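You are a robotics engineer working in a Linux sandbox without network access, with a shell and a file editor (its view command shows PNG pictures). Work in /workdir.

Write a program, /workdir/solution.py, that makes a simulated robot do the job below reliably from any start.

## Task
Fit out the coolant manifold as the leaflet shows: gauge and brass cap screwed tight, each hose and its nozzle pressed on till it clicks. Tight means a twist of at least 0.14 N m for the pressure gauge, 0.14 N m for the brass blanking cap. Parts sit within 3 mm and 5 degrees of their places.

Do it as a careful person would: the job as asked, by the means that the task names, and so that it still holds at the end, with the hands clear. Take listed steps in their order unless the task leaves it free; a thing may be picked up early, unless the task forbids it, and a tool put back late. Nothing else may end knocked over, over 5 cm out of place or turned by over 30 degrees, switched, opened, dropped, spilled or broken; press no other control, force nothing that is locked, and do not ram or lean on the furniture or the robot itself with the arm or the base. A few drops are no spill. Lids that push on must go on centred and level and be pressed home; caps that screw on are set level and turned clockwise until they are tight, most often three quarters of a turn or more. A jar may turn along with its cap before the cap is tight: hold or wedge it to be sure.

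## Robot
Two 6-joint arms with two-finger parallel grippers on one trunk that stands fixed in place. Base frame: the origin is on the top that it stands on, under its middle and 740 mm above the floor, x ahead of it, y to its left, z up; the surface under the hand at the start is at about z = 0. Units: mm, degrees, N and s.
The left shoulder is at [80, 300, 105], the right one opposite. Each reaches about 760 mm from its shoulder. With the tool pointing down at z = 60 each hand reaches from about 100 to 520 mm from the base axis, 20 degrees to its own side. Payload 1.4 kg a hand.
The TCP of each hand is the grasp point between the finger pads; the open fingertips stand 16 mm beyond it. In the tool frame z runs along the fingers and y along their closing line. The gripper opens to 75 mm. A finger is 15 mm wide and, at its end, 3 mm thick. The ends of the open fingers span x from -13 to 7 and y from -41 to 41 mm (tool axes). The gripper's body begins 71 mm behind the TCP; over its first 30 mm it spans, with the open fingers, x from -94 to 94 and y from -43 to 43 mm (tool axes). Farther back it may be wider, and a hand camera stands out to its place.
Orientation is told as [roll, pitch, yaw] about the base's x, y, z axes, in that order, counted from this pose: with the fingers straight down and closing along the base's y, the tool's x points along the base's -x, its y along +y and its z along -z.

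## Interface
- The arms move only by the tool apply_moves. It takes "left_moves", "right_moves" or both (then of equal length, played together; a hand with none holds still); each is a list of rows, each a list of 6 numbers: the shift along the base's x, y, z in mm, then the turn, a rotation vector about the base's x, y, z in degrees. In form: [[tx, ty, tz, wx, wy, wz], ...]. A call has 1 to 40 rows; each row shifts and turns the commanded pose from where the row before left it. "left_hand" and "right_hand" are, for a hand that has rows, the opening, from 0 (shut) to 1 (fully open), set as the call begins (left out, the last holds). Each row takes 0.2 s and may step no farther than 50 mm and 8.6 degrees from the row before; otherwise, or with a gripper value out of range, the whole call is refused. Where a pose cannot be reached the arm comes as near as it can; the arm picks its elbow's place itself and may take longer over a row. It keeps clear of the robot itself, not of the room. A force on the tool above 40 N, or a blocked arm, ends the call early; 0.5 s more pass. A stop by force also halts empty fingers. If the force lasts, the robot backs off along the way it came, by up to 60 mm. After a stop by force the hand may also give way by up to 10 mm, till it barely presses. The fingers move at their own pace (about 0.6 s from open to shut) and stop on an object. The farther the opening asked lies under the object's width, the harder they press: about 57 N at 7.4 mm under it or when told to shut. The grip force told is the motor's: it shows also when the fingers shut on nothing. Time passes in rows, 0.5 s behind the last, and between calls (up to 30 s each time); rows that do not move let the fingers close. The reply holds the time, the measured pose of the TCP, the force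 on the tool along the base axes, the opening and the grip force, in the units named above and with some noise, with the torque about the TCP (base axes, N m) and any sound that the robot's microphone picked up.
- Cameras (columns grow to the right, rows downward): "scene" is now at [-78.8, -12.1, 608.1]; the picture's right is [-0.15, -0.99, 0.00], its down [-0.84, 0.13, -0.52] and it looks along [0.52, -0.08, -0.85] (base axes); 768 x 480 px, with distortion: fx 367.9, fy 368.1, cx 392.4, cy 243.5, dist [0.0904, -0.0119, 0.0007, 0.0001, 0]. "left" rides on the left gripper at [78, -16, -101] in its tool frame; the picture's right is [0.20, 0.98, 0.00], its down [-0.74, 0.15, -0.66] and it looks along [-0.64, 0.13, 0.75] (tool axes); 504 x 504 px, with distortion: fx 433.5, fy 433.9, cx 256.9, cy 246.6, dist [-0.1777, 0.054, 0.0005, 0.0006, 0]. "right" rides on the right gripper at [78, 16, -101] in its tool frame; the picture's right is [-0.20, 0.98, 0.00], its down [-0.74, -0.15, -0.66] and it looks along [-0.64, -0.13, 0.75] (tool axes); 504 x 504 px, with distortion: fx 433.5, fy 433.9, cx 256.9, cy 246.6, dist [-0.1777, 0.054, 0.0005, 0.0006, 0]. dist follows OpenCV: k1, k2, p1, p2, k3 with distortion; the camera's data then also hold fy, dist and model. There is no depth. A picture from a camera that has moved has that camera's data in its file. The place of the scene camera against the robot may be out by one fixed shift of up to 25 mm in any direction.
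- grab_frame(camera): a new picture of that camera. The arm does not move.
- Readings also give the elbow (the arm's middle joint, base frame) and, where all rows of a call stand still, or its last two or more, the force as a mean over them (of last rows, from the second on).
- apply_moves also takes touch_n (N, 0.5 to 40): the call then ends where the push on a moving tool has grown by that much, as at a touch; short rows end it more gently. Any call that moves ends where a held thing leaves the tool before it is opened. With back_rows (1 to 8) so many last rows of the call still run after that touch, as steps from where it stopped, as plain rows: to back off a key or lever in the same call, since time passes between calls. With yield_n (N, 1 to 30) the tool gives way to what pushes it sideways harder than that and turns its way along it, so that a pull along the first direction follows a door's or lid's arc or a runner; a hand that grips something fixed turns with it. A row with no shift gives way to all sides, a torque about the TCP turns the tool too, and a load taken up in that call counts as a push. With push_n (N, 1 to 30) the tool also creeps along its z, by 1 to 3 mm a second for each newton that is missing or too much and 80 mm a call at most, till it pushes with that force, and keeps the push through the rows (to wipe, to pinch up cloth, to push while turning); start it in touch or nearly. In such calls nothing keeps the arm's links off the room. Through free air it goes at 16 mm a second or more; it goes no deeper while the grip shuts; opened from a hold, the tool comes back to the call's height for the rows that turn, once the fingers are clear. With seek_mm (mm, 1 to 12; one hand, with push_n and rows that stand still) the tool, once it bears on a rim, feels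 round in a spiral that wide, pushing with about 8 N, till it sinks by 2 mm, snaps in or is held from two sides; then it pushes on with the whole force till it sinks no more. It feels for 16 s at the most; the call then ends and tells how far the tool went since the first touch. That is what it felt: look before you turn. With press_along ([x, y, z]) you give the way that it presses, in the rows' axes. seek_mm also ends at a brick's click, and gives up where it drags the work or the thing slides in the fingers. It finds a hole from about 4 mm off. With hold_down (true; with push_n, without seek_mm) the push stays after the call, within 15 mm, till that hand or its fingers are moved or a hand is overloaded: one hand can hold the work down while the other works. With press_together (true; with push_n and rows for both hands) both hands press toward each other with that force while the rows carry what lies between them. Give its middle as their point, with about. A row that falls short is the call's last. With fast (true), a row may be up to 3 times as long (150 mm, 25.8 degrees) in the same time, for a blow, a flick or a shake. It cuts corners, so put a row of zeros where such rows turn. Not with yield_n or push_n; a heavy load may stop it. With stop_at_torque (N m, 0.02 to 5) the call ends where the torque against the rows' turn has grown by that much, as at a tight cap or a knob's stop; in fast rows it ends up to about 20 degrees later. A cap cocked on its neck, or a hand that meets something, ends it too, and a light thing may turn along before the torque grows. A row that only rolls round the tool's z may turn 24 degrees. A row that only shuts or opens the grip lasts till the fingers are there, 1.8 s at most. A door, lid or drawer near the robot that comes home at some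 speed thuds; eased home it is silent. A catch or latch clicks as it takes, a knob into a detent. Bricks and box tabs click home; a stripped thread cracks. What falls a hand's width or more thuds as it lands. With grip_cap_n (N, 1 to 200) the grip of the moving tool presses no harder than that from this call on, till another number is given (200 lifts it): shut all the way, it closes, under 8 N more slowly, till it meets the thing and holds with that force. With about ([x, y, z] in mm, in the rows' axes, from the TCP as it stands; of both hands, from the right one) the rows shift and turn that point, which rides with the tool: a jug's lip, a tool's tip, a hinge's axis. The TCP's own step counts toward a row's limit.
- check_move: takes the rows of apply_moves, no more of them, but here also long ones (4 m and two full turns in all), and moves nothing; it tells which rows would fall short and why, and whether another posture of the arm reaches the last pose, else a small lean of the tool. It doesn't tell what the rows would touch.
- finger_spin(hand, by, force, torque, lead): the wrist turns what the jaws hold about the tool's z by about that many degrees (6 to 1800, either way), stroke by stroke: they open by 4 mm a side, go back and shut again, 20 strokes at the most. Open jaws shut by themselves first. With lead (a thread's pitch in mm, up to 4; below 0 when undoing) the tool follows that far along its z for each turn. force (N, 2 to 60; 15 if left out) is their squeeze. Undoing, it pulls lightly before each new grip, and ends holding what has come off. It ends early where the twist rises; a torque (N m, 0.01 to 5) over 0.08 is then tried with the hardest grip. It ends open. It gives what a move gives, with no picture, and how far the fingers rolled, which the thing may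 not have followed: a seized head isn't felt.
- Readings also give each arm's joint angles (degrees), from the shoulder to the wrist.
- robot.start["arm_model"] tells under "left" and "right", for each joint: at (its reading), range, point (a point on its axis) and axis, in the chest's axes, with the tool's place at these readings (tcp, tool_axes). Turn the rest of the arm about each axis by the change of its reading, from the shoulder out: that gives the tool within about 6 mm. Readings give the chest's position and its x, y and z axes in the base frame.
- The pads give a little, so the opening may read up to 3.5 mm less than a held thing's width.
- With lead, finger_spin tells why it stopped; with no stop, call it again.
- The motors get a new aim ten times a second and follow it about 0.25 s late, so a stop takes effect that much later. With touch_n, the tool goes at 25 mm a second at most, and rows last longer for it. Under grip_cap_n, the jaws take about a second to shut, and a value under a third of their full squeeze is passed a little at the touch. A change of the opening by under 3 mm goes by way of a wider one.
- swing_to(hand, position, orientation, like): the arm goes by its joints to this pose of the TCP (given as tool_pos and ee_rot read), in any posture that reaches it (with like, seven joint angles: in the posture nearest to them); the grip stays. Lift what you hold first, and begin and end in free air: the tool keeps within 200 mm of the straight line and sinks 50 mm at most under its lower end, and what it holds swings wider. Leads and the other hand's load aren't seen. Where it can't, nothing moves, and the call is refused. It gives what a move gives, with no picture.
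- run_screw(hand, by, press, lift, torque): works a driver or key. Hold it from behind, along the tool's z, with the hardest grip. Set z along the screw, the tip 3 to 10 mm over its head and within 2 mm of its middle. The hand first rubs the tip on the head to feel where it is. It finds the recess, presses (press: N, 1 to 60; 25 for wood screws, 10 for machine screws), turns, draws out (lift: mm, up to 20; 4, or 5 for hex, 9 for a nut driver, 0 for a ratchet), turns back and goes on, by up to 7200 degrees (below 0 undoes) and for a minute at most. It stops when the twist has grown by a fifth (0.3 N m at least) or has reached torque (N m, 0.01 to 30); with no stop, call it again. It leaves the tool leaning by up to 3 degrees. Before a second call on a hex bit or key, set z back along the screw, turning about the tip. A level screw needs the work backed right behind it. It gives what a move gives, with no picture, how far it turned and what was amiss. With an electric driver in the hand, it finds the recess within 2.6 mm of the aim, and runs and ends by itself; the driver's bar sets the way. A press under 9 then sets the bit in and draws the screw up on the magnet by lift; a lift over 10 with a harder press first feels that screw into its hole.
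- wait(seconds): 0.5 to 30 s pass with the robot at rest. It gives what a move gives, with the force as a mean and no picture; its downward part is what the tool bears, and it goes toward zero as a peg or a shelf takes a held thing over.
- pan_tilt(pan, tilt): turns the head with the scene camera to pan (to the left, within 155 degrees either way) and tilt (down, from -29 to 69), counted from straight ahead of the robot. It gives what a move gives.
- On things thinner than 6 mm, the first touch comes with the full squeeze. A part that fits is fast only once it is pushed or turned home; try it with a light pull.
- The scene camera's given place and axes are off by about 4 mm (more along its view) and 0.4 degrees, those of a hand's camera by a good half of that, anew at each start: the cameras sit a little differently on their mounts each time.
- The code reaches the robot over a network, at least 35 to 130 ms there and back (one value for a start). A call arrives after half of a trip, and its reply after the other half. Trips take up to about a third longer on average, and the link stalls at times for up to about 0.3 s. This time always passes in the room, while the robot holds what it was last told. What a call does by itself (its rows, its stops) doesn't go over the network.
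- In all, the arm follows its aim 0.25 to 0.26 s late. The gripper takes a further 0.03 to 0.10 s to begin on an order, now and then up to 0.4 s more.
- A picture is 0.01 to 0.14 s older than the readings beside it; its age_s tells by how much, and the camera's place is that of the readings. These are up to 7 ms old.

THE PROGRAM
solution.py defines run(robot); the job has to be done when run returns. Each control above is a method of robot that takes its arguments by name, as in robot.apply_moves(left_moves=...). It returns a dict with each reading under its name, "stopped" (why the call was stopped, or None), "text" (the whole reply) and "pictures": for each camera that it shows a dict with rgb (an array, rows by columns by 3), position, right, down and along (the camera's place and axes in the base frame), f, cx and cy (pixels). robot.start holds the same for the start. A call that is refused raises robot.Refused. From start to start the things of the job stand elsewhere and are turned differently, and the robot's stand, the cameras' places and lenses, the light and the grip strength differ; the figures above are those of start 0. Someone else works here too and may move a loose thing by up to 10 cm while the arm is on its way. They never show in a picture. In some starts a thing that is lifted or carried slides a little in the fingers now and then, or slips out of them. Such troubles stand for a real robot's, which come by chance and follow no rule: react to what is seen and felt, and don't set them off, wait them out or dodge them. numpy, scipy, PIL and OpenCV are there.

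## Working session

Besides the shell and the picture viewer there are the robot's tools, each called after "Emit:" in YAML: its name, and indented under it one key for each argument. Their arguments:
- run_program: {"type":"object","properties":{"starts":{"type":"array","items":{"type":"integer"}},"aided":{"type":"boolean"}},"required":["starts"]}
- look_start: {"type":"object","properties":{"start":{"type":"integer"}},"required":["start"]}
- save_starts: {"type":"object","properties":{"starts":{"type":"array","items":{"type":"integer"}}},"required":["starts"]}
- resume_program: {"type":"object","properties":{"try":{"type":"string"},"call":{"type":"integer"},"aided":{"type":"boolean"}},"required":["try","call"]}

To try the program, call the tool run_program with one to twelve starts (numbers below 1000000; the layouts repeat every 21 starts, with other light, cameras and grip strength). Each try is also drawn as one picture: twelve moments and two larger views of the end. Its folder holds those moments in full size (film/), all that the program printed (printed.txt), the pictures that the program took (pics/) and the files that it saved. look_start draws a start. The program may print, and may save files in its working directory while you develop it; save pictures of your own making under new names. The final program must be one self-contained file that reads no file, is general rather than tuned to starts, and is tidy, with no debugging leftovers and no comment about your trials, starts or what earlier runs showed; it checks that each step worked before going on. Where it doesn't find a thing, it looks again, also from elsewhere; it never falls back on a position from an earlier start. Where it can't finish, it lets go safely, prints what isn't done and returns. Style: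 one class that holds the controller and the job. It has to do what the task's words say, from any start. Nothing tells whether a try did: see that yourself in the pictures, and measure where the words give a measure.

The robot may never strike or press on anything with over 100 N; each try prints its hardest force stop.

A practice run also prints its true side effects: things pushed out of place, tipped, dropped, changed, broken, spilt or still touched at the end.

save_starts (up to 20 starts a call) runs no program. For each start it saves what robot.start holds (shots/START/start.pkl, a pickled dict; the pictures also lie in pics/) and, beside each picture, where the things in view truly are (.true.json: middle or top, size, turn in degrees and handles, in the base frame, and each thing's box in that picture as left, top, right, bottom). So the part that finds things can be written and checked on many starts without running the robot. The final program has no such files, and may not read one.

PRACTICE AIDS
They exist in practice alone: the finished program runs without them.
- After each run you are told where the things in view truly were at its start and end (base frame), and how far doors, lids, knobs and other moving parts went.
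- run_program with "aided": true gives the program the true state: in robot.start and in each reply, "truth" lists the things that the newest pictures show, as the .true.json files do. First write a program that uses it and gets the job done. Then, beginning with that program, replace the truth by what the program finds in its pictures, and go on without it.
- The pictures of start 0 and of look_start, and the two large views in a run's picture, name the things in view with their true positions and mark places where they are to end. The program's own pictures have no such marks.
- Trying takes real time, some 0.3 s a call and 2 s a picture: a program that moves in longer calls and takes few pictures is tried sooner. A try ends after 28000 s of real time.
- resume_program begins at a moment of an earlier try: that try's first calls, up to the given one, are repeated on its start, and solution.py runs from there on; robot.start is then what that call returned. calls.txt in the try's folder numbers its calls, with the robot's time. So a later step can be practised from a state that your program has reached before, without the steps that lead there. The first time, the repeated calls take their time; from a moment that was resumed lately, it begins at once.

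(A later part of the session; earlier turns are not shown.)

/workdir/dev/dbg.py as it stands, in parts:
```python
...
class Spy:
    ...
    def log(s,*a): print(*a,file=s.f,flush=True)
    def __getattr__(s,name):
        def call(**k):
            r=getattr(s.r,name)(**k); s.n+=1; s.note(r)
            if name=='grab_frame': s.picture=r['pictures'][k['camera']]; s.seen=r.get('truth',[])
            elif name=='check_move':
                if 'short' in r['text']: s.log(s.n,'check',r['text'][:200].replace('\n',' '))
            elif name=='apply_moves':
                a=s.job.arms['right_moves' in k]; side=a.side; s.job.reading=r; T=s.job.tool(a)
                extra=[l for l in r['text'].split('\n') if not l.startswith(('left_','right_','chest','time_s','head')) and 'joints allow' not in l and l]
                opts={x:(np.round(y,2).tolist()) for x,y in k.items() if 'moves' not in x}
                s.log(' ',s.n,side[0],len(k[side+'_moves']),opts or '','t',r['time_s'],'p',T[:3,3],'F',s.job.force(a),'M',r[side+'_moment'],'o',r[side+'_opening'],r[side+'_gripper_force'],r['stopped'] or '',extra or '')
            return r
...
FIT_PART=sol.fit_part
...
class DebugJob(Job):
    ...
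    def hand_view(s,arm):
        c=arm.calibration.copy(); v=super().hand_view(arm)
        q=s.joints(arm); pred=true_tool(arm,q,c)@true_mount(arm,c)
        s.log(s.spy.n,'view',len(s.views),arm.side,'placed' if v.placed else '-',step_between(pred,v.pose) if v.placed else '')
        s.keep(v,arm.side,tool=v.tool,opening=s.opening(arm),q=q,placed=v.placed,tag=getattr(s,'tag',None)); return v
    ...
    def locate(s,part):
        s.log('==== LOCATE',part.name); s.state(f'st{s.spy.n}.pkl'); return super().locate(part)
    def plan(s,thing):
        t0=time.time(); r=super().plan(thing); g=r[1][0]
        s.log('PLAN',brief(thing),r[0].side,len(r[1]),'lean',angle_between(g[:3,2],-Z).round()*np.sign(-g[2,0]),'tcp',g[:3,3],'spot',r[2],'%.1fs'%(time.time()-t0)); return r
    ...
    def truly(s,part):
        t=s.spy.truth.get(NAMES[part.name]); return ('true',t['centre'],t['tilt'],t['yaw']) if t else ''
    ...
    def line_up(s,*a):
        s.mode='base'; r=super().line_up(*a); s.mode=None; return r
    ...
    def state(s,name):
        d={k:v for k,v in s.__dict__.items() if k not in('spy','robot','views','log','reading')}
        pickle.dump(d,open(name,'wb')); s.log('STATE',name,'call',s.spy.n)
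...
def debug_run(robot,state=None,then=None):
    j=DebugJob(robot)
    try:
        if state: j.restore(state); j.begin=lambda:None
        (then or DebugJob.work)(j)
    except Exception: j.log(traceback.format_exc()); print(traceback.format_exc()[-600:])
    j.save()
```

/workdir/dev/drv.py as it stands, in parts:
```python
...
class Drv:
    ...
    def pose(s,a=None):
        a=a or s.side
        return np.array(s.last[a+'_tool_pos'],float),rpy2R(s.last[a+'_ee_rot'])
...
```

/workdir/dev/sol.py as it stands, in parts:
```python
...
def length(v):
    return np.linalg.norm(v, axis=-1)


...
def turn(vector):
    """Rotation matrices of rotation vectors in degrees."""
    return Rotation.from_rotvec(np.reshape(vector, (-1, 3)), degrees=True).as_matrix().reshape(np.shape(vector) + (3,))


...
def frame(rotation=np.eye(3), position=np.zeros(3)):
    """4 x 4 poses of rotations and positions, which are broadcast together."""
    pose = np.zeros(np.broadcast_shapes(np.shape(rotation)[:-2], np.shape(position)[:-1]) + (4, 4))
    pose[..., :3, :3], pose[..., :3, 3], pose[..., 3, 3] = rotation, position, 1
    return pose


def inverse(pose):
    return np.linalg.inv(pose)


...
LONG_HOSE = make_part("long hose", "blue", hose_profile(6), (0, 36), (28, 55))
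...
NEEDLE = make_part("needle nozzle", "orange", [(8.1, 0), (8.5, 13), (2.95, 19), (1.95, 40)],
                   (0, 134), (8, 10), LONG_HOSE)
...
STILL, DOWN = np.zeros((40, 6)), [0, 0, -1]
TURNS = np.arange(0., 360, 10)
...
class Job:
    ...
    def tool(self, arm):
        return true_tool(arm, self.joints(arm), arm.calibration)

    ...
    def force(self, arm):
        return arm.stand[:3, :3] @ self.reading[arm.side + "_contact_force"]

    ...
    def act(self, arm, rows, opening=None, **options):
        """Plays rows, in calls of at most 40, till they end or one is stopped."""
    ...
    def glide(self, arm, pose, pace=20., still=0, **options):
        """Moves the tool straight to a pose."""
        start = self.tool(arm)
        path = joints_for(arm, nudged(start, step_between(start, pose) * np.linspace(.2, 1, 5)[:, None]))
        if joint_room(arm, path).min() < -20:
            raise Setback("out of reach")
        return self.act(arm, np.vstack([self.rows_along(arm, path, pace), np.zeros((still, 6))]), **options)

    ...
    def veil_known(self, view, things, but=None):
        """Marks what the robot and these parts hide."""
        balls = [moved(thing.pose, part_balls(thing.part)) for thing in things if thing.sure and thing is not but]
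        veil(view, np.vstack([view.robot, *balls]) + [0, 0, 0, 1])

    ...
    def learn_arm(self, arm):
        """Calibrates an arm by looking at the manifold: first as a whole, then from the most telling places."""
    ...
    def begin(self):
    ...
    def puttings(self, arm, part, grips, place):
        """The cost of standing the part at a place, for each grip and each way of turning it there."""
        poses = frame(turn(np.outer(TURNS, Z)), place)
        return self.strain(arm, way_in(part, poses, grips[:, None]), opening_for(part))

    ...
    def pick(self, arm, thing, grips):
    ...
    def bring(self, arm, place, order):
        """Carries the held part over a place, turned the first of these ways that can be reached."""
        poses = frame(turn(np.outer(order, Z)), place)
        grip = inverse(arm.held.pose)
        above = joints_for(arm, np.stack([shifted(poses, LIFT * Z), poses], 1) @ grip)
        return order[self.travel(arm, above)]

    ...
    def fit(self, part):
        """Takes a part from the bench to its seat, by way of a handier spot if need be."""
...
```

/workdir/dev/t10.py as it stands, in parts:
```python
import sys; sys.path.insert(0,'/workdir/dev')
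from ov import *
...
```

View /workdir/runs/022_start0/film.png

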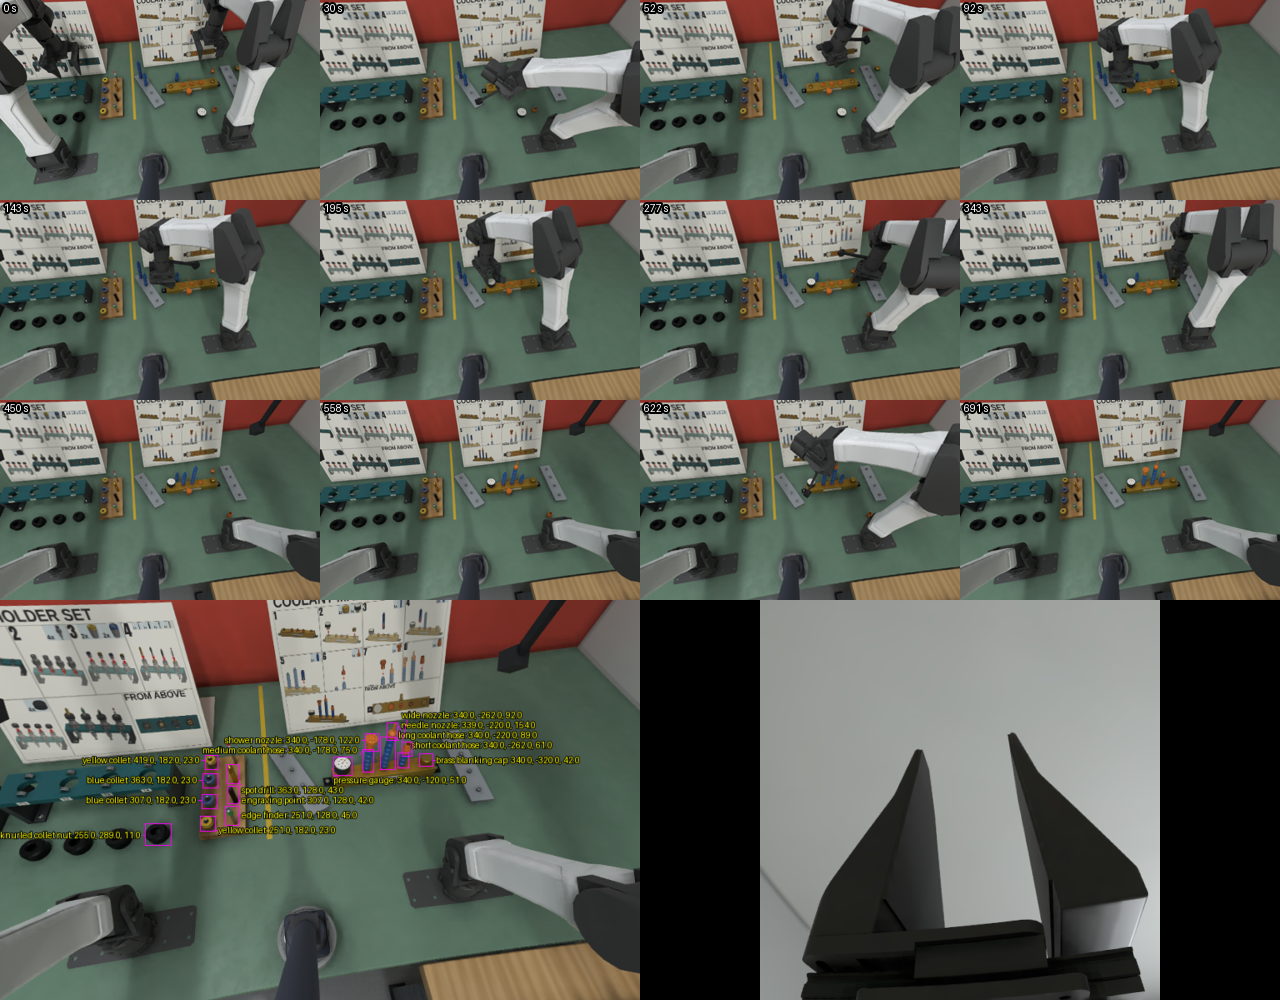

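```bash
cd /workdir; cat runs/022_start0/printed.txt | head; wc runs/022_start0/log.txt; grep -v "^  [0-9]" runs/022_start0/log.txt | cut -c1-200 | head -150
```

```text
  688 11702 57812 runs/022_start0/log.txt
3 scene 0
6 view 1 right placed [ 0.6 13.1 -3.   1.  -5.1  0.7]
9 view 2 right placed [ 0.5  1.4 -1.4  0.3 -0.  -0.1]
12 view 3 right placed [-0.4  0.6  1.1  0.1  0.1  0.2]
15 view 4 right placed [-0.5 -0.5 -1.   0.4  0.2  0.1]
18 view 5 right placed [-1.2 -0.4 -1.8 -0.5  0.3 -0.1]
21 view 6 right placed [1.  0.8 0.7 0.1 0.  0.1]
==== LOCATE pressure gauge
STATE st21.pkl call 21
24 scene 7
   found pres(-154,-4|0.8) wide(-143,-68|0.8) show(-35,22|0.9) need(77,-130|0.7) bras(78,-262|0.7) shor(56,60|0.8) long(99,235|0.7) medi(48,215|0.8)
   loose show(-35,22|0.9) medi(48,215|0.8) pres(-154,-4|0.8) shor(56,60|0.8) wide(-143,-68|0.8) bras(78,-262|0.7) long(99,235|0.7) need(77,-130|0.7)
25 check right hand would fall short: row 40 (row 40: the arm would meet the robot's body; short by 5.0 mm and 1.0 degrees; no clear posture reaches the last pose from here)
26 check right hand would fall short: row 40 (row 40: the arm would meet the robot's body; short by 6.0 mm and 2.0 degrees; no clear posture reaches the last pose from here)
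27 check right hand would fall short: row 40 (row 40: the arm would meet the robot's body; short by 6.0 mm and 1.0 degrees; no clear posture reaches the last pose from here)
28 check right hand would fall short: row 40 (row 40: the arm would meet the robot's body; short by 5.0 mm and 1.0 degrees; no clear posture reaches the last pose from here)
29 check right hand would fall short: row 40 (row 40: the arm would meet the robot's body; short by 5.0 mm and 1.0 degrees; no clear posture reaches the last pose from here)
30 check right hand would fall short: row 40 (row 40: the arm would meet the robot's body; short by 5.0 mm and 1.0 degrees; no clear posture reaches the last pose from here)
31 check right hand would fall short: row 40 (row 40: the arm would meet the robot's body; short by 4.0 mm and 1.0 degrees; no clear posture reaches the last pose from here; it does with the tool turn
32 check right hand would fall short: row 40 (row 40: the arm would meet the robot's body; short by 3.0 mm and 1.0 degrees; no clear posture reaches the last pose from here; it does with the tool turn
35 view 8 right placed [-0.4 -0.4 -0.5  0.4 -0.8 -0.1]
   found PRES(-152,-5|1.9) wide(-141,-70|1.5) SHOW(-33,21|1.7)
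   loose medi(48,215|0.8) shor(56,60|0.8) wide(-143,-68|0.8) bras(78,-262|0.7) long(99,235|0.7) need(77,-130|0.7) PRES(-152,-5|1.9) SHOW(-33,21|1.7)
38 view 9 right placed [ 0.8  0.4  0.1 -0.   0.2 -0.2]
   found SHOW(-35,22|1.5) bras~76(191,85|1.0) medi^(42,216|1.8) SHOR(59,60|1.8)
   loose medi(48,215|0.8) wide(-143,-68|0.8) bras(78,-262|0.7) long(99,235|0.7) need(77,-130|0.7) PRES(-152,-5|1.9) SHOR(59,60|1.8) SHOW(-35,22|1.5) bras~76(191,85|1.0)
41 view 10 right placed [ 0.7 -0.6 -0.2 -0.  -0.1 -0.1]
   found pres~62(146,-66|1.1) WIDE(-173,-121|1.7) show(-33,22|1.5)
   loose medi(48,215|0.8) bras(78,-262|0.7) long(99,235|0.7) need(77,-130|0.7) PRES(-152,-5|1.9) SHOR(59,60|1.8) SHOW(-35,22|1.5) bras~76(191,85|1.0) WIDE(-173,-121|1.7)
   stroke (np.float64(500.0), np.float64(270.0))
PLAN PRES(-152,-5|1.9) right 12 lean 0.0 tcp [-1.5 -0.1 34.9] spot None 0.4s
45 view 11 right placed [ 0.2 -0.4  0.2 -0.  -0.  -0.2]
   again [-0.3 -0.1  0.4  0.1  0.2 -0. ] [-152.8   -5.3    0.8]
48 view 12 right - 
   again [ 0.2  1.4 -0.1  0.2  0.1 -0. ] [-152.6   -3.9    0.7]
52 view 13 right - 
   fit hand press 57 1.00 [ 0.5  0.7 -0.4  0.4  0.2 -0. ]
   hold [ 0.5  0.7 -0.4  0.4  0.2 -0. ] foot [-154.1   -2.9   32.5] drift [-0.2 -0.   0.2] ('true', [188.0, -223.0, 48.0], 1, 12.0)
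   stroke (np.float64(500.0), np.float64(270.0))
55 view 14 right - 
   fit hand press 57 1.00 [ 0.3 -0.  -0.2  0.1  0.3 -0. ]
   hold [ 0.3 -0.  -0.2  0.1  0.3 -0. ] foot [  1.6 100.9  72.1] drift [ 0.9  0.1 -0. ] ('true', [341.0, -118.0, 88.0], 1, 92.0)
57 view 15 right - 
   fit hand press 57 1.00 [ 0. -0. -0.  0.  0. -0.]
   hold [ 0. -0. -0.  0.  0. -0.] foot [-0.4 99.7 45. ] drift [ 0.7 -0.1  0. ] ('true', [339.0, -119.0, 61.0], 1, 92.0)
SEATED pressure gauge
114 view 16 right placed [-0.  -0.4  0.1 -0.  -0.1  0. ]
   fit seat press 60 1.00 [-0.9 -0.3  1.2  0.1  1.  -0. ]
    ('true', [340.0, -120.0, 51.0], 0, 92.0)
==== LOCATE brass blanking cap
STATE st114.pkl call 114
117 scene 17
   found wide(-175,-121|0.8) show(-35,22|0.9) need(77,-130|0.7) bras(78,-262|0.7) long(99,235|0.7) medi(48,215|0.9) shor(56,60|0.8)
   loose medi(48,215|0.8) bras(78,-262|0.7) long(99,235|0.7) need(77,-130|0.7) SHOR(59,60|1.8) SHOW(-35,22|1.5) bras~76(191,85|1.0) WIDE(-173,-121|1.7)
120 view 18 right - 
   found BRAS(82,-264|1.8)
   loose medi(48,215|0.8) long(99,235|0.7) need(77,-130|0.7) SHOR(59,60|1.8) SHOW(-35,22|1.5) WIDE(-173,-121|1.7) BRAS(82,-264|1.8)
123 view 19 right - 
   found NEED(81,-132|1.8) BRAS(82,-263|1.8)
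   loose medi(48,215|0.8) long(99,235|0.7) SHOR(59,60|1.8) SHOW(-35,22|1.5) WIDE(-173,-121|1.7) BRAS(82,-263|1.8) NEED(81,-132|1.8)
   stroke (np.float64(400.0), np.float64(170.0))
PLAN BRAS(82,-263|1.8) right 12 lean 0.0 tcp [-0.4 -1.4 20. ] spot None 0.3s
127 view 20 right - 
   again [-1.4 -0.8  0.4  0.1  0.  -0. ] [  80.2 -263.3    0.3]
129 view 21 right - 
   again [-0.4 -0.3 -0.3  0.2  0.2 -0. ] [  79.7 -263.6    0. ]
133 view 22 right - 
   fit hand brass 40 0.95 [-0.3  0.4  0.8  0.2  0.4 -0. ]
   hold [-0.3  0.4  0.8  0.2  0.4 -0. ] foot [  76.4 -261.7   27. ] drift [ 0.5 -0.   0.1] ('true', [416.0, -482.0, 35.0], 1, -177.0)
   stroke (np.float64(400.0), np.float64(170.0))
136 view 23 right placed [ 0.4 -0.9  0.   0.1 -0.2 -0.2]
   fit hand brass 24 0.59 [ 0.3 -0.1 -0.1  0.   0.  -0. ]
   hold [ 0.3 -0.1 -0.1  0.   0.  -0. ] foot [  1.2 -99.1  76.5] drift [ 0.9 -0.8  0.3] ('true', [340.0, -319.0, 85.0], 1, 162.0)
143 view 24 right placed [ 0.3 -0.2 -0.   0.2 -0.   0. ]
   fit hand brass 8 0.21 [ 1.4 -0.4 -1.4 -0.1 -0.2  0. ]
   hold [ 1.4 -0.4 -1.4 -0.1 -0.2  0. ] foot [  -1.4 -100.8   45.4] drift [0.3 0.1 0.1] ('true', [339.0, -319.0, 52.0], 0, 162.0)
150 view 25 right placed [ 0.3 -0.9 -0.1  0.1  0.  -0.2]
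   fit hand brass 11 0.28 [ 0.7  0.3 -0.9 -0.1 -0.2  0. ]
   hold [ 0.7  0.3 -0.9 -0.1 -0.2  0. ] foot [  -0.7 -100.7   45.5] drift [ 0.5 -0.9  0. ] ('true', [340.0, -319.0, 52.0], 1, 162.0)
SEATED brass blanking cap
208 view 26 right placed [-0.2  0.4  0.3  0.1 -0.1 -0.1]
   fit seat brass 10 0.18 [ 0.  -0.7  0.6  0.4 -0.2 -0. ]
    ('true', [340.0, -320.0, 42.0], 0, 162.0)
==== LOCATE long hose
STATE st208.pkl call 208
211 scene 27
   found wide(-175,-121|0.8) show(-35,22|0.9) need(77,-130|0.7) shor(56,60|0.8) long(99,235|0.7) medi(48,215|0.8)
   loose medi(48,215|0.8) long(99,235|0.7) SHOR(59,60|1.8) SHOW(-35,22|1.5) WIDE(-173,-121|1.7) NEED(81,-132|1.8)
214 view 28 right - 
   found LONG^(92,240|1.8) MEDI^(42,218|1.9)
   loose SHOR(59,60|1.8) SHOW(-35,22|1.5) WIDE(-173,-121|1.7) NEED(81,-132|1.8) MEDI^(42,218|1.9) LONG^(92,240|1.8)
PLAN LONG^(92,240|1.8) right 32 lean 24.0 tcp [-3.7 -3.3 60.3] spot None 0.5s
218 view 29 right - 
   again [ 2.6 -3.3  0.2  0.5  0.  -0. ] [ 94.6 236.6   9.7]
225 view 30 right - 
   again [-0.6  1.1 -0.1 -0.1  0.3  0. ] [ 94.  237.6   9.6]
231 view 31 right - 
   fit hand long  104 0.79 [ 0.3  0.3 -0.5 -0.   0.9  0. ]
   hold [ 0.3  0.3 -0.5 -0.   0.9  0. ] foot [ 93.3 237.9  44.4] drift [ 0.5 -0.2 -0.1] ('true', [432.0, 16.0, 98.0], 0, -67.0)
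234 view 32 right placed [ 0.1 -0.9 -0.5  0.   0.1 -0.2]
   fit hand long  78 0.60 [ 0.2 -0.1 -0.3 -0.   0.2  0. ]
   hold [ 0.2 -0.1 -0.3 -0.   0.2  0. ] foot [ 0.5  0.5 69.5] drift [ 0.3 -1.  -0.5] ('true', [338.0, -221.0, 124.0], 2, -67.0)
241 view 33 right placed [-0.1 -0.8 -0.4  0.1  0.1  0. ]
   fit hand long  80 0.62 [-0.   0.1 -0.  -0.1  0.1  0. ]
   hold [-0.   0.1 -0.  -0.1  0.1  0. ] foot [ 0.9  0.5 48.5] drift [-0.  -0.6 -0.3] ('true', [338.0, -221.0, 103.0], 2, -67.0)
243 view 34 right placed [ 0.  -0.5  0.   0.   0.  -0. ]
   fit hand long  78 0.60 [ 0.  0. -0.  0.  0. -0.]
   hold [ 0.  0. -0.  0.  0. -0.] foot [-0.   0.2 48.1] drift [ 0.1 -0.6 -0. ] ('true', [337.0, -221.0, 102.0], 2, -67.0)
SEATED long hose
250 view 35 right placed [-0.1 -0.6 -0.   0.   0.1  0. ]
   fit seat long  137 0.67 [ 1.   0.7  0.3  0.5 -0.6  0. ]
    ('true', [340.0, -220.0, 89.0], 0, -67.0)
==== LOCATE medium hose
STATE st250.pkl call 250
253 scene 36
   found wide(-175,-121|0.8) show(-35,22|0.9) need(77,-130|0.6) shor(56,60|0.8) medi(48,215|0.8)
   loose SHOR(59,60|1.8) SHOW(-35,22|1.5) WIDE(-173,-121|1.7) NEED(81,-132|1.8) MEDI^(42,218|1.9)
256 view 37 right - 
   found MEDI^(43,217|1.9) shor(59,61|1.7)
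   loose SHOR(59,60|1.8) SHOW(-35,22|1.5) WIDE(-173,-121|1.7) NEED(81,-132|1.8) MEDI^(43,217|1.9)
PLAN MEDI^(43,217|1.9) right 36 lean 54.0 tcp [-8.   1.5 50.1] spot None 0.6s
260 view 38 right - 
   again [ 0.2 -2.3  1.7 -0.1  0.5  0. ] [ 43.6 214.8  11.3]
267 view 39 right - 
   again [-1.3  1.7  0.4 -0.  -0.   0. ] [ 42.2 216.4  11.7]
272 view 40 right - 
   fit hand mediu 93 0.65 [-0.9  0.5  1.1  0.1  0.  -0.2]
   hold [-0.9  0.5  1.1  0.1  0.  -0.2] foot [ 44.5 215.4  39.5] drift [-0.3 -0.2 -0.6] ('true', [384.0, -4.0, 78.0], 1, -67.0)
275 view 41 right - 
   fit hand mediu 99 0.69 [ 0.  -0.  -0.2  0.1 -0.3 -0.1]
   hold [ 0.  -0.  -0.2  0.1 -0.3 -0.1] foot [-0.9 43.6 76.8] drift [-0.1  0.2 -0.8] ('true', [338.0, -175.0, 116.0], 1, -87.0)
282 view 42 right placed [-0.8  0.5 -0.9 -0.2  0.1  0.1]
   fit hand mediu 100 0.69 [-0.  -0.   0.3 -0.1  0.8  0.1]
   hold [-0.  -0.   0.3 -0.1  0.8  0.1] foot [-1.  41.7 47.6] drift [-0.6  0.8 -0.7] ('true', [339.0, -178.0, 87.0], 0, -87.0)
289 view 43 right placed [-0.4  0.7 -0.6 -0.2 -0.   0. ]
   fit hand mediu 101 0.70 [-0.   0.   0.  -0.   0.1  0. ]
   hold [-0.   0.   0.  -0.   0.1  0. ] foot [-0.1 41.3 46.6] drift [-0.3  0.8 -0.3] ('true', [339.0, -178.0, 86.0], 1, -88.0)
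SEATED medium hose
295 view 44 right placed [-0.7  0.1 -0.8 -0.2  0.   0. ]
   fit seat mediu 170 0.90 [-0.5  0.6  0.7  0.3  0.5  0. ]
    ('true', [340.0, -178.0, 75.0], 0, -87.0)
==== LOCATE short hose
STATE st295.pkl call 295
298 scene 45
   found show(-35,22|0.9) wide(-175,-122|0.8) need(77,-130|0.6) shor(56,60|0.8)
   loose SHOR(59,60|1.8) SHOW(-35,22|1.5) WIDE(-173,-121|1.7) NEED(81,-132|1.8)
301 view 46 right - 
   found need(80,-134|1.7) SHOW(-34,20|1.7) SHOR(59,59|1.8)
   loose WIDE(-173,-121|1.7) NEED(81,-132|1.8) SHOR(59,59|1.8) SHOW(-34,20|1.7)
PLAN SHOR(59,59|1.8) right 39 lean 38.0 tcp [ 1.2 -6.6 31.9] spot None 0.7s
```

```bash
cd /workdir; grep -v "^  [0-9]" runs/022_start0/log.txt | cut -c1-160 | tail -n +151 | grep -v "loose\|view\|again\|STATE\|found" ; grep -n "snap\|stopped" runs/022_start0/log.txt | cut -c1-250
```

```text
   fit hand short 78 0.83 [ 0.3  0.5 -0.5 -0.2  1.1  0.2]
   hold [ 0.3  0.5 -0.5 -0.2  1.1  0.2] foot [58.8 61.8 30.8] drift [ 1.1 -0.4 -0.4] ('true', [399.0, -161.0, 57.0], 0, 22.0)
   fit hand short 57 0.61 [ 0.3  0.1 -0.4 -0.1  0.3  0.1]
   hold [ 0.3  0.1 -0.4 -0.1  0.3  0.1] foot [  3.2 -44.7  74.4] drift [ 0.9 -0.5 -0.4] ('true', [342.0, -267.0, 100.0], 2, 2.0)
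   fit hand short 56 0.59 [-0.2  0.   0.4 -0.2  0.4  0.1]
   hold [-0.2  0.   0.4 -0.2  0.4  0.1] foot [  0.4 -41.1  47. ] drift [ 1.  -0.2 -0.5] ('true', [339.0, -264.0, 73.0], 3, 2.0)
SEATED short hose
   fit seat short 76 0.57 [-0.1  1.5  0.2  0.9 -0.1  0. ]
    ('true', [340.0, -262.0, 61.0], 0, 2.0)
==== LOCATE needle nozzle
338 scene 53
PLAN NEED(80,-135|1.8) right 17 lean 23.0 tcp [-0.8  6.3 20.8] spot None 0.4s
   fit hand needl 66 0.80 [ 1.8  0.3  1.2  0.3 -0.1 -0.1]
   hold [ 1.8  0.3  1.2  0.3 -0.1 -0.1] foot [  78.9 -137.5   31.7] drift [-0.5  1.  -0.2] ('true', [419.0, -353.0, 53.0], 0, 166.0)
   fit hand needl 79 0.95 [ 1.   0.1 -1.4 -0.1  1.9  0.1]
   hold [ 1.   0.1 -1.4 -0.1  1.9  0.1] foot [  0.6  -0.2 172.8] drift [ 0.  -0.5 -0.1] ('true', [339.0, -220.0, 194.0], 1, -94.0)
   fit None long  88 0.81 [ 0.8 -0.2 -0.2  0.2 -0.4  0. ]
   fit hand needl 81 0.98 [-0.1  0.   0.2 -0.  -0.2  0. ]
   hold [-0.1  0.   0.2 -0.  -0.2  0. ] foot [  0.4  -0.  144.5] drift [-0.2 -0.3 -0.2] ('true', [339.0, -221.0, 166.0], 1, -94.0)
   fit None long  104 0.84 [ 0.9  0.4 -0.2  0.1 -0.5 -0. ]
   fit hand needl 81 0.98 [ 0.1  0.  -0.1 -0.1  0.2  0. ]
   hold [ 0.1  0.  -0.1 -0.1  0.2  0. ] foot [  1.7   0.6 136.9] drift [-0.  -0.1 -0.2] ('true', [340.0, -220.0, 158.0], 2, -94.0)
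   fit None long  102 0.86 [ 1.3  0.5  0.2  0.1 -0.4 -0. ]
   fit hand needl 80 0.96 [-0.1 -0.  -0.   0.  -0.1 -0. ]
   hold [-0.1 -0.  -0.   0.  -0.1 -0. ] foot [ -0.3   1.2 143.8] drift [-0.3 -0.6 -0.4] ('true', [338.0, -219.0, 165.0], 1, -94.0)
   fit None long  105 0.86 [ 0.8  0.4 -0.2  0.1 -0.4 -0. ]
   fit hand needl 80 0.96 [-0.1  0.   0.1 -0.  -0.3  0. ]
   hold [-0.1  0.   0.1 -0.  -0.3  0. ] foot [  0.7   0.6 146.4] drift [-0.1 -0.2 -0.3] ('true', [339.0, -220.0, 167.0], 1, -94.0)
   fit None long  109 0.89 [ 1.2  0.5 -0.2  0.2 -0.5 -0. ]
SEATED needle nozzle
   fit seat needl 65 1.00 [ 1.3 -0.2 -0.5  0.6 -2.7 -0. ]
    ('true', [339.0, -220.0, 154.0], 3, -94.0)
==== LOCATE shower nozzle
395 scene 64
PLAN SHOW(-34,22|1.8) right 5 lean 50.0 tcp [-10.7   0.8  34.1] spot None 0.4s
   fit hand showe 46 0.65 [-0.9  0.4  0.2 -0.2  3.   0.2]
   hold [-0.9  0.4  0.2 -0.2  3.   0.2] foot [-32.1  20.2  32.2] drift [-0.1 -0.4 -0.7] ('true', [305.0, -199.0, 49.0], 1, 19.0)
   fit hand showe 50 0.71 [ 0.1 -0.2 -0.1  0.   0.2 -0. ]
   hold [ 0.1 -0.2 -0.1  0.   0.2 -0. ] foot [  0.   41.3 141.9] drift [-0.6  0.5 -0.6] ('true', [337.0, -176.0, 159.0], 3, -11.0)
   fit None mediu 44 0.96 [ 0.  -0.3  0.2  0.1  0.   0. ]
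   fit hand showe 43 0.62 [ 0.2  0.2 -0.5 -0.1  0.6  0.1]
   hold [ 0.2  0.2 -0.5 -0.1  0.6  0.1] foot [  0.1  42.4 118. ] drift [-0.6  0.5 -0.7] ('true', [337.0, -174.0, 135.0], 3, -11.0)
   fit None mediu 56 0.84 [ 0.7 -1.4  0.3  0.1 -0.  -0. ]
   fit hand showe 42 0.59 [-0.3 -0.   0.1 -0.  -2.9  0. ]
   hold [-0.3 -0.   0.1 -0.  -2.9  0. ] foot [  1.5  40.  119.7] drift [-0.2  0.3 -0.8] ('true', [339.0, -177.0, 136.0], 4, -11.0)
   fit None mediu 54 0.81 [ 0.3 -0.5  0.2  0.1  0.1  0. ]
   fit hand showe 56 0.82 [ 0.5  0.2 -1.5  0.2 -1.  -0.3]
   hold [ 0.5  0.2 -1.5  0.2 -1.  -0.3] foot [ -0.1  42.2 118.3] drift [-0.1 -0.1 -0.6] ('true', [338.0, -175.0, 134.0], 1, -11.0)
   fit None mediu 58 0.84 [ 0.8 -2.   0.3  0.1 -0.  -0. ]
   fit hand showe 47 0.70 [ 0.3 -0.2  0.5  0.1  3.3 -0.1]
   hold [ 0.3 -0.2  0.5  0.1  3.3 -0.1] foot [  1.7  39.5 109. ] drift [-0.3  0.4 -0.5] ('true', [340.0, -178.0, 125.0], 1, -11.0)
   fit None mediu 59 0.91 [ 0.5 -1.6  0.5 -0.   0.2 -0. ]
   fit hand showe 52 0.76 [-0.6  0.1  0.  -0.  -2.4  0. ]
   hold [-0.6  0.1  0.  -0.  -2.4  0. ] foot [  0.7  40.5 118.6] drift [-0.3 -0.  -0.6] ('true', [338.0, -177.0, 135.0], 3, -11.0)
   fit None mediu 53 0.82 [ 0.4 -1.1  0.2  0.1  0.   0. ]
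   fit hand showe 51 0.76 [ 0.4  0.1 -0.8 -0.  -0.7  0. ]
   hold [ 0.4  0.1 -0.8 -0.  -0.7  0. ] foot [  0.   41.4 118.2] drift [-0.2  0.  -0.5] ('true', [339.0, -176.0, 134.0], 0, -11.0)
   fit None mediu 56 0.84 [ 0.7 -1.8  0.3  0.1  0.  -0. ]
   fit hand showe 36 0.49 [-0.8 -0.1  1.6 -0.  -1.2  0. ]
   hold [-0.8 -0.1  1.6 -0.  -1.2  0. ] foot [  2.   38.6 117.7] drift [-0.6  0.4 -0.6] ('true', [340.0, -178.0, 134.0], 0, -11.0)
   fit None mediu 54 0.81 [ 0.6 -1.8  0.4  0.   0.  -0. ]
SEATED shower nozzle
   fit seat showe 38 0.57 [-0.1 -0.5  0.1  3.5  4.   0. ]
    ('true', [340.0, -178.0, 122.0], 1, -11.0)
==== LOCATE wide nozzle
469 scene 80
PLAN WIDE(-173,-124|1.8) right 32 lean 3.0 tcp [-1.7 -0.9 18.7] spot None 0.6s
   fit hand wide  47 0.89 [ 0.4  0.8 -1.  -0.2  1.6  0. ]
   hold [ 0.4  0.8 -1.  -0.2  1.6  0. ] foot [-173.1 -121.2   35.2] drift [-0.1 -0.5 -0.1] ('true', [168.0, -341.0, 47.0], 0, 85.0)
   fit hand wide  32 0.60 [ 0.4 -0.  -0.8  0.  -0.9 -0. ]
   hold [ 0.4 -0.  -0.8  0.  -0.9 -0. ] foot [ -0.7 -43.8 114.9] drift [-0.2  0.7 -0.2] ('true', [339.0, -264.0, 127.0], 2, -15.0)
   fit None short 34 0.83 [-0.4 -0.2  0.  -0.   0.  -0. ]
   fit hand wide  36 0.69 [ 0.3  0.1 -0.6  0.1 -0.7 -0. ]
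   hold [ 0.3  0.1 -0.6  0.1 -0.7 -0. ] foot [ -0.5 -43.4  91.4] drift [-0.   0.7  0.1] ('true', [339.0, -264.0, 103.0], 1, -15.0)
   fit None short 29 0.83 [ 0.1 -0.2  0.  -0.  -0.  -0. ]
   fit hand wide  33 0.63 [ 0.2  0.  -0.4  0.1 -0.5 -0. ]
   hold [ 0.2  0.  -0.4  0.1 -0.5 -0. ] foot [ -0.  -41.9  89.9] drift [-0.4  0.6  0.3] ('true', [340.0, -263.0, 101.0], 0, -15.0)
   fit None short 28 0.85 [-0.2 -0.1 -0.  -0.1  0.  -0. ]
   fit hand wide  34 0.65 [ 0.2  0.  -0.3  0.1 -0.2 -0. ]
   hold [ 0.2  0.  -0.3  0.1 -0.2 -0. ] foot [ -0.4 -40.3  85. ] drift [-0.4  0.6  0.2] ('true', [340.0, -262.0, 96.0], 1, -15.0)
   fit None short 23 0.74 [-0.3 -0.2  0.  -0.  -0.  -0. ]
   fit hand wide  30 0.58 [ 0.  -0.  -0.1  0.1 -0.3 -0. ]
   hold [ 0.  -0.  -0.1  0.1 -0.3 -0. ] foot [  0.2 -44.3  89.9] drift [-0.3  1.  -0. ] ('true', [341.0, -266.0, 101.0], 1, -15.0)
   fit None short 30 0.88 [-0.2  0.4 -0.1 -0.1  0.  -0. ]
   fit hand wide  31 0.60 [ 0.2  0.1 -0.4  0.  -0.3 -0. ]
   hold [ 0.2  0.1 -0.4  0.  -0.3 -0. ] foot [ -0.  -41.2  89.9] drift [-0.   0.9  0.1] ('true', [340.0, -262.0, 100.0], 1, -15.0)
   fit None short 26 0.81 [ 0.2 -0.2 -0.  -0.1 -0.2 -0. ]
SEATED wide nozzle
   fit seat wide  20 0.80 [-0.5 -0.2  2.1  0.8 -0.5  0. ]
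    ('true', [340.0, -262.0, 92.0], 2, -15.0)
real time 579 cpu 30
106:  97 r 25 {'stop_at_torque': 0.14} t 184.4 p [-1.4 99.3 68.7] F [-0.4  0.6  0.6] M [-0.16, -0.1, -0.11] o 38.5 56.7 stopped in row 8 (right hand): the torque grew by the amount asked; the commanded pose is now the measured one ['stopped in row 8 
221:  193 r 25 {'stop_at_torque': 0.14} t 337.3 p [   2.3 -100.6   52.5] F [0.5 0.6 0.6] M [0.01, -0.02, -0.14] o 24.6 56.9 stopped in row 8 (right hand): the torque grew by the amount asked; the commanded pose is now the measured one ['stopped in ro
288:  244 r 15 {'push_n': 12, 'press_along': [0, 0, -1]} t 392.2 p [-3.6 -2.5 94.4] F [-1.  -0.9 10.3] M [-0.05, 0.48, -0.01] o 14.8 56.9  ['heard: snap']
350:  290 r 15 {'push_n': 12, 'press_along': [0, 0, -1]} t 440.7 p [-8.  45.7 86.3] F [-6.7  1.  11. ] M [0.16, 0.39, -0.23] o 15.6 57.1  ['heard: snap']
403:  329 r 15 {'push_n': 12, 'press_along': [0, 0, -1]} t 487.8 p [ -0.9 -47.   67.2] F [-1.4 -1.5 12.3] M [-0.31, 0.32, 0.14] o 15.3 56.8  ['heard: snap']
484:  385 r 15 {'push_n': 14, 'press_along': [0, 0, -1]} t 547.2 p [ -2.8  -0.8 155.1] F [-3.7 -1.3 12.7] M [-0.03, 0.07, 0.01] o 16.1 57.0  ['heard: snap']
596:  461 r 15 {'push_n': 14, 'press_along': [0, 0, -1]} t 622.0 p [ -6.9  44.1 138.7] F [-5.2  1.1 12.5] M [0.03, 0.1, -0.02] o 24.2 57.0  ['heard: snap']
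677:  514 r 15 {'push_n': 14, 'press_along': [0, 0, -1]} t 679.2 p [ -0.7 -41.3  96.5] F [-1.2 -0.6 13.6] M [-0.12, 0.02, 0.01] o 16.2 57.0  ['heard: snap']
```

```bash
cd /workdir; awk '$1>=58 && $1<=113 && /^  [0-9]/' runs/022_start0/log.txt | cut -c1-170 | awk 'NR<14||NR>42'
```

```text
  58 r 12 {'push_n': 5, 'press_along': [0, 0, -1]} t 78.6 p [ 0.5 98.1 72.9] F [1.5 1.8 3.6] M [-0.07, 0.12, -0.02] o 38.7 56.5  
  59 r 25 {'stop_at_torque': 0.14, 'push_n': 4, 'press_along': [0, 0, -1]} t 85.4 p [ -0.9 101.7  72.6] F [5.1 2.3 3.9] M [-0.36, 0.91, 0.09] o 38.7 56.7  
  60 r 1 {'right_hand': 0.77} t 86.3 p [ -1.  101.   68.9] F [0.5 0.3 0.3] M [0.0, 0.0, 0.02] o 57.6 0.1  
  61 r 25  t 91.9 p [ 2.  99.2 69. ] F [-2.2 -0.4 -0.9] M [-0.01, -0.04, -0.03] o 57.6 0.1  
  62 r 1  t 92.7 p [-0.4 99.3 71.8] F [0.2 0.4 0.3] M [0.0, 0.04, -0.02] o 57.6 0.1  
  63 r 1 {'right_hand': 0.0} t 94.1 p [-0.5 99.4 71.8] F [ 1.3  0.3 -0.1] M [-0.01, 0.12, -0.01] o 38.8 57.1  
  64 r 25 {'stop_at_torque': 0.14} t 102.5 p [ -0.4 101.   71.2] F [-0.1 -0.4  0.8] M [-0.05, -0.13, 0.03] o 38.8 56.8  
  65 r 1 {'right_hand': 0.77} t 103.4 p [  0.5 100.8  71.6] F [0.8 1.  0.5] M [0.01, -0.01, 0.01] o 57.7 0.1  
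  66 r 25  t 109.0 p [ 0.1 98.1 71.6] F [ 0.8 -0.3  0.8] M [-0.02, -0.03, 0.0] o 57.7 0.0  
  67 r 1  t 109.8 p [-0.8 99.1 71.3] F [ 0.5 -0.4 -0.4] M [-0.03, -0.03, 0.0] o 57.7 0.1  
  68 r 1  t 110.5 p [ 1.1 99.7 73. ] F [-1.  -0.7  0. ] M [0.01, -0.04, -0.01] o 57.7 0.1  
  69 r 1  t 111.3 p [ 0.6 98.8 72.5] F [1.8 1.1 1.3] M [-0.03, 0.0, 0.0] o 57.7 0.1  
  70 r 1  t 112.0 p [-0.2 99.3 71.6] F [-0.2 -0.7  0.3] M [0.0, 0.0, 0.03] o 57.7 0.0  
  100 r 1  t 186.9 p [-0.9 98.4 68.4] F [ 0.4 -1.4  0.7] M [-0.01, 0.12, 0.23] o 38.5 56.5  
  101 r 2  t 187.8 p [-0.8 98.5 68.5] F [1.6 0.5 0.9] M [-0.03, 0.08, 0.16] o 38.5 56.9  
  102 r 1  t 188.6 p [-1.1 98.7 68.5] F [-0.9 -1.  -1.5] M [0.13, 0.09, 0.25] o 38.5 57.1  
  103 r 2  t 189.5 p [-0.9 98.6 68.5] F [ 1.2 -0.6  0.7] M [0.1, 0.05, 0.2] o 38.5 57.2  
  104 r 1  t 190.3 p [-0.9 98.5 68.4] F [-2.7 -1.5  0.2] M [0.05, -0.13, 0.25] o 38.5 57.0  
  105 r 2  t 191.2 p [-0.8 98.5 68.5] F [-0.1 -1.4  0.6] M [0.09, -0.13, 0.25] o 38.5 57.6  
  106 r 1  t 192.0 p [-0.7 98.8 68.8] F [ 1.4 -0.3  1.4] M [0.09, -0.03, 0.21] o 38.5 56.9  
  107 r 2  t 193.0 p [-0.9 98.8 68.6] F [ 0.6 -0.5  0.9] M [0.09, 0.01, 0.19] o 38.5 57.3  
  108 r 1  t 193.7 p [-0.7 98.6 68.6] F [ 0.7 -1.1 -0.7] M [0.33, -0.03, 0.57] o 38.5 57.0  
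  109 r 2  t 194.7 p [-0.7 98.6 68.6] F [ 0.5 -0.8 -0.2] M [0.4, 0.02, 0.32] o 38.6 57.4  
  110 r 1  t 195.4 p [-0.9 98.4 68.5] F [-2.  -1.2  0.1] M [0.1, 0.06, 0.86] o 38.6 57.4  
  111 r 2  t 196.4 p [-0.6 98.5 68.6] F [ 0.7 -0.6  0. ] M [0.2, 0.09, 0.76] o 38.6 56.3  
  112 r 1 {'right_hand': 0.77} t 197.3 p [-1.5 99.9 69.4] F [-0.1  0.2  0.6] M [-0.04, -0.01, 0.06] o 57.6 0.2  
  113 r 7  t 199.3 p [ -2.6 100.1  96.6] F [-0.8  0.1  0.3] M [0.01, 0.02, 0.01] o 57.6 0.1  
```

```bash
cd /workdir; python3 - <<'E'
s=open('dev/dbg.py').read()
s=s.replace("'p',T[:3,3],'F'","'p',T[:3,3],*(('up',np.degrees((T@a.held.pose)[:2,2])) if a.held else ()),'F'")
s=s.replace("r['stopped'] or '',extra or '')","[e[:70] for e in extra] or '')")
open('dev/dbg.py','w').write(s)
E
cat > solution.py <<'E'
import sys; sys.path.insert(0,'/workdir/dev')
from dbg import *
def go(j):
    j.begin(); j.learn_arm(j.main); j.fit(LONG_HOSE)
    t=j.locate(NEEDLE); arm,grips,spot=j.plan(t); j.pick(arm,t,grips)
    cost=j.puttings(arm,NEEDLE,inverse(arm.held.pose)[None],NEEDLE.seat)[0]
    j.bring(arm,NEEDLE.seat,TURNS[np.argsort(cost)[:np.isfinite(cost).sum()]]); j.line_up(arm,3)
    j.state('s1.pkl')
    def see(k):
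        v=j.hand_view(arm); j.veil_known(v,[]); f=FIT_PART(v,NEEDLE,frame(position=NEEDLE.seat) if k!='a' else v.tool@arm.held.pose,(3,3,3,5,5,5),(12,8,5,3,2,2))
        j.log('SEE',k,f.pose[:3,3],np.degrees(f.pose[:2,2]),j.truly(NEEDLE),j.truly(LONG_HOSE))
    see('a'); T=j.tool(arm)
    j.act(arm,STILL[:15],push_n=15,press_along=DOWN); see('pushed')
    for _ in range(4):
        if length(j.force(arm))<2.5: break
        j.act(arm,np.vstack([np.r_[.6*np.array(j.reading[arm.side+'_contact_force']),0,0,0],STILL[:2]]))
    see('unloaded')
    T=j.tool(arm); c=frame(position=NEEDLE.seat+4*Z)
    for w in ([0,8,0],[8,0,0],[0,0,0]):
        j.glide(arm,c@frame(turn(np.array(w,float)))@inverse(c)@T,8,2); see(f'tilt{w}')
        j.act(arm,STILL[:1],35); see('open'); j.act(arm,STILL[:1],0)
def run(robot): debug_run(robot,then=go)
E
```

```text
(no output)
```

Emit:
run_program:
  starts: [0]
  aided: true

```text
start 0: the program ran to its end; ended at 166 s after 135 calls; force stops 0; side effects: nozzle needle is still touched; picture: runs/023_start0/film.png
truly, at the start (base frame, mm): pressure gauge middle [188.0, -225.0, 17.0], turned 12.0 degrees; brass blanking cap middle [420.0, -483.0, 8.0], turned -177.0 degrees; long coolant hose middle [432.0, 16.0, 63.0], turned -67.0 degrees; medium coolant hose middle [383.0, -5.0, 49.0], turned -67.0 degrees; short coolant hose middle [399.0, -161.0, 25.0], turned 22.0 degrees; needle nozzle middle [420.0, -353.0, 20.0], turned 165.0 degrees; shower nozzle middle [306.0, -199.0, 16.0], turned 20.0 degrees; wide nozzle middle [198.0, -289.0, 14.0], turned 86.0 degrees; yellow collet middle [419.0, 182.0, 23.0], turned -90.0 degrees; blue collet middle [363.0, 182.0, 23.0], turned -90.0 degrees; blue collet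 middle [307.0, 182.0, 23.0], turned -90.0 degrees; knurled collet nut middle [255.0, 289.0, 11.0], turned -90.0 degrees; nozzle peg board middle [340.0, -425.0, 9.0], turned -90.0 degrees; ball stylus middle [419.0, 128.0, 47.0], turned -90.0 degrees; spot drill middle [363.0, 128.0, 43.0], turned -90.0 degrees; collet block middle [335.0, 155.0, 9.0], turned -90.0 degrees
truly, at the end (base frame, mm): pressure gauge middle [188.0, -225.0, 17.0], turned 12.0 degrees; brass blanking cap middle [420.0, -483.0, 8.0], turned -177.0 degrees; long coolant hose middle [340.0, -220.0, 89.0], turned -68.0 degrees; medium coolant hose middle [383.0, -5.0, 49.0], turned -67.0 degrees; short coolant hose middle [399.0, -161.0, 25.0], turned 22.0 degrees; needle nozzle middle [339.0, -220.0, 155.0], turned -164.0 degrees; shower nozzle middle [306.0, -199.0, 16.0], turned 20.0 degrees; wide nozzle middle [198.0, -289.0, 14.0], turned 86.0 degrees; nozzle peg board middle [340.0, -425.0, 9.0], turned -90.0 degrees; hose peg board middle [358.0, -15.0, 9.0], turned -67.0 degrees; coolant manifold leaflet middle [609.0, -212.0, 133.0], turned -89.0 degrees; spot drill middle [363.0, 128.0, 43.0], turned -90.0 degrees; engraving point middle [307.0, 128.0, 42.0], turned -90.0 degrees; edge finder middle [251.0, 128.0, 45.0], turned -90.0 degrees; ball stylus middle [419.0, 128.0, 47.0], turned -90.0 degrees; collet block middle [335.0, 155.0, 9.0], turned -90.0 degrees
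```

```bash
cd /workdir; f=$(ls -d runs/023*)/log.txt; grep -B4 -A1 snap $f | head -8 | cut -c1-220; sed -n '/STATE s1/,$p' $f | grep -v " view " | cut -c1-220
```

```text
  77 r 1  t 99.8 p [ -3.5  -1.3 106.9] up [-0.1  0.2] F [ 0.5  0.1 -0.5] M [-0.01, 0.0, 0.01] o 15.2 56.7 
78 view 20 right placed [-0.6  0.   0.   0.1  0.1  0.1]
   fit hand long  113 0.77 [ 0.   0.1 -0.2 -0.   0.   0. ]
   hold [ 0.   0.1 -0.2 -0.   0.   0. ] foot [-0.4  0.  46.4] drift [-0.5  0.2 -0.1] ('true', [340.0, -220.0, 99.0], 0, -68.0)
  79 r 15 {'push_n': 12, 'press_along': [0, 0, -1]} t 103.5 p [-3.1 -1.3 96.9] up [-1.6 -0.3] F [-2.7  0.1 10.8] M [-0.22, 0.49, -0.18] o 15.2 56.8 ['heard: snap']
  80 r 3  t 104.7 p [-3.3 -1.2 96.9] up [-1.6 -0.3] F [-1.2 -0.5  7. ] M [-0.23, 0.33, -0.05] o 15.2 57.5 
--
   fit None long  105 0.81 [ 1.2 -0.2 -0.1  0.  -0.3  0. ]
STATE s1.pkl call 112
SEE a [  0.8   0.8 145.7] [-0.2 -0.2] ('true', [339.0, -219.0, 166.0], 0, -165.0) ('true', [340.0, -220.0, 89.0], 0, -68.0)
  114 r 15 {'push_n': 15, 'press_along': [0, 0, -1]} t 147.6 p [ -5.3  -1.4 153.6] up [-3.4 -0.7] F [-4.8 -1.8 14.6] M [-0.03, 0.0, 0.03] o 16.1 56.8 ['heard: snap']
SEE pushed [  0.6   0.1 134.3] [-1.   0.4] ('true', [339.0, -220.0, 154.0], 4, -165.0) ('true', [340.0, -220.0, 89.0], 0, -68.0)
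  116 r 3  t 148.9 p [ -5.8  -1.4 153.7] up [-3.3 -0.7] F [-3.1 -0.5  6.6] M [0.03, 0.0, 0.01] o 16.1 57.4 
  117 r 3  t 150.1 p [ -5.9  -2.  154. ] up [-3.3 -0.7] F [-2.4 -0.4  4.6] M [0.0, 0.0, -0.02] o 16.1 57.3 
  118 r 3  t 151.2 p [ -6.2  -1.8 154.1] up [-3.2 -0.6] F [-0.9 -0.6  3.5] M [0.01, -0.06, -0.01] o 16.1 56.7 
  119 r 3  t 152.4 p [ -6.1  -1.9 154.1] up [-2.9 -0.6] F [-1.1 -0.7  2.3] M [0.01, -0.05, -0.01] o 16.1 56.9 
SEE unloaded [  0.2  -0.1 134.4] [0.  0.3] ('true', [339.0, -220.0, 154.0], 3, -165.0) ('true', [340.0, -220.0, 89.0], 0, -68.0)
  121 r 7  t 154.4 p [ -3.6  -2.3 154.6] up [ 4.9 -0.4] F [-0.8 -0.2  1.6] M [0.0, -0.1, 0.01] o 16.1 57.0 
SEE tilt[0, 8, 0] [ -0.   -0.2 135.3] [ 1.4 -1. ] ('true', [341.0, -220.0, 154.0], 5, -165.0) ('true', [340.0, -220.0, 89.0], 0, -68.0)
  123 r 1 {'right_hand': 0.47} t 155.5 p [ -4.2  -2.5 151.1] up [ 5.8 -0.2] F [-0.1 -0.5  1.3] M [-0.03, -0.06, 0.02] o 34.8 0.0 
SEE open [ -0.2  -0.1 135.4] [ 1.4 -0.5] ('true', [341.0, -220.0, 154.0], 4, -165.0) ('true', [340.0, -220.0, 89.0], 0, -68.0)
  125 r 1 {'right_hand': 0.0} t 156.6 p [ -5.7  -2.1 149.9] up [ 6.1 -0.1] F [ 0.2 -0.4  0.7] M [0.03, -0.05, 0.0] o 16.1 57.1 
  126 r 10  t 159.1 p [ -7.   -4.2 149.4] up [-1.6 -8. ] F [ 1.4  0.2 -0.1] M [-0.08, 0.08, -0.03] o 16.1 56.9 
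SEE tilt[8, 0, 0] [  0.7  -0.7 134.5] [-0.7  0.1] ('true', [339.0, -223.0, 155.0], 9, -165.0) ('true', [340.0, -220.0, 89.0], 0, -68.0)
  128 r 1 {'right_hand': 0.47} t 160.2 p [ -7.8  -4.7 150. ] up [-1.7 -8.3] F [0.2 0.1 0.4] M [-0.04, -0.06, -0.01] o 35.1 0.0 
SEE open [  0.5   0.7 136.9] [-0.3  0.8] ('true', [339.0, -222.0, 155.0], 8, -165.0) ('true', [340.0, -220.0, 89.0], 0, -68.0)
  130 r 1 {'right_hand': 0.0} t 161.3 p [ -8.2  -4.3 150.1] up [-1.5 -8.3] F [-0.3 -0.2  0.5] M [-0.02, 0.01, -0.03] o 16.3 57.3 
  131 r 8  t 163.4 p [ -8.4  -2.4 150.5] up [-2.2 -1.3] F [ 0.2 -0.6 -0.6] M [0.04, 0.01, -0.01] o 16.3 57.3 
SEE tilt[0, 0, 0] [ -0.1   0.2 133.6] [-0.1  0.1] ('true', [339.0, -220.0, 155.0], 4, -164.0) ('true', [340.0, -220.0, 89.0], 0, -68.0)
  133 r 1 {'right_hand': 0.47} t 164.5 p [ -7.4  -2.3 153.8] up [-2.5 -1.4] F [-0.6 -0.1 -0.6] M [0.08, -0.03, 0.0] o 35.0 0.0 
SEE open [  0.3  -0.4 134.3] [-0.2  0.2] ('true', [339.0, -220.0, 155.0], 4, -164.0) ('true', [340.0, -220.0, 89.0], 0, -68.0)
  135 r 1 {'right_hand': 0.0} t 165.6 p [ -7.4  -2.4 153.9] up [-2.6 -1.3] F [1.1 0.3 0.5] M [0.02, 0.03, 0.02] o 16.1 57.0 
real time 132 cpu 22
```

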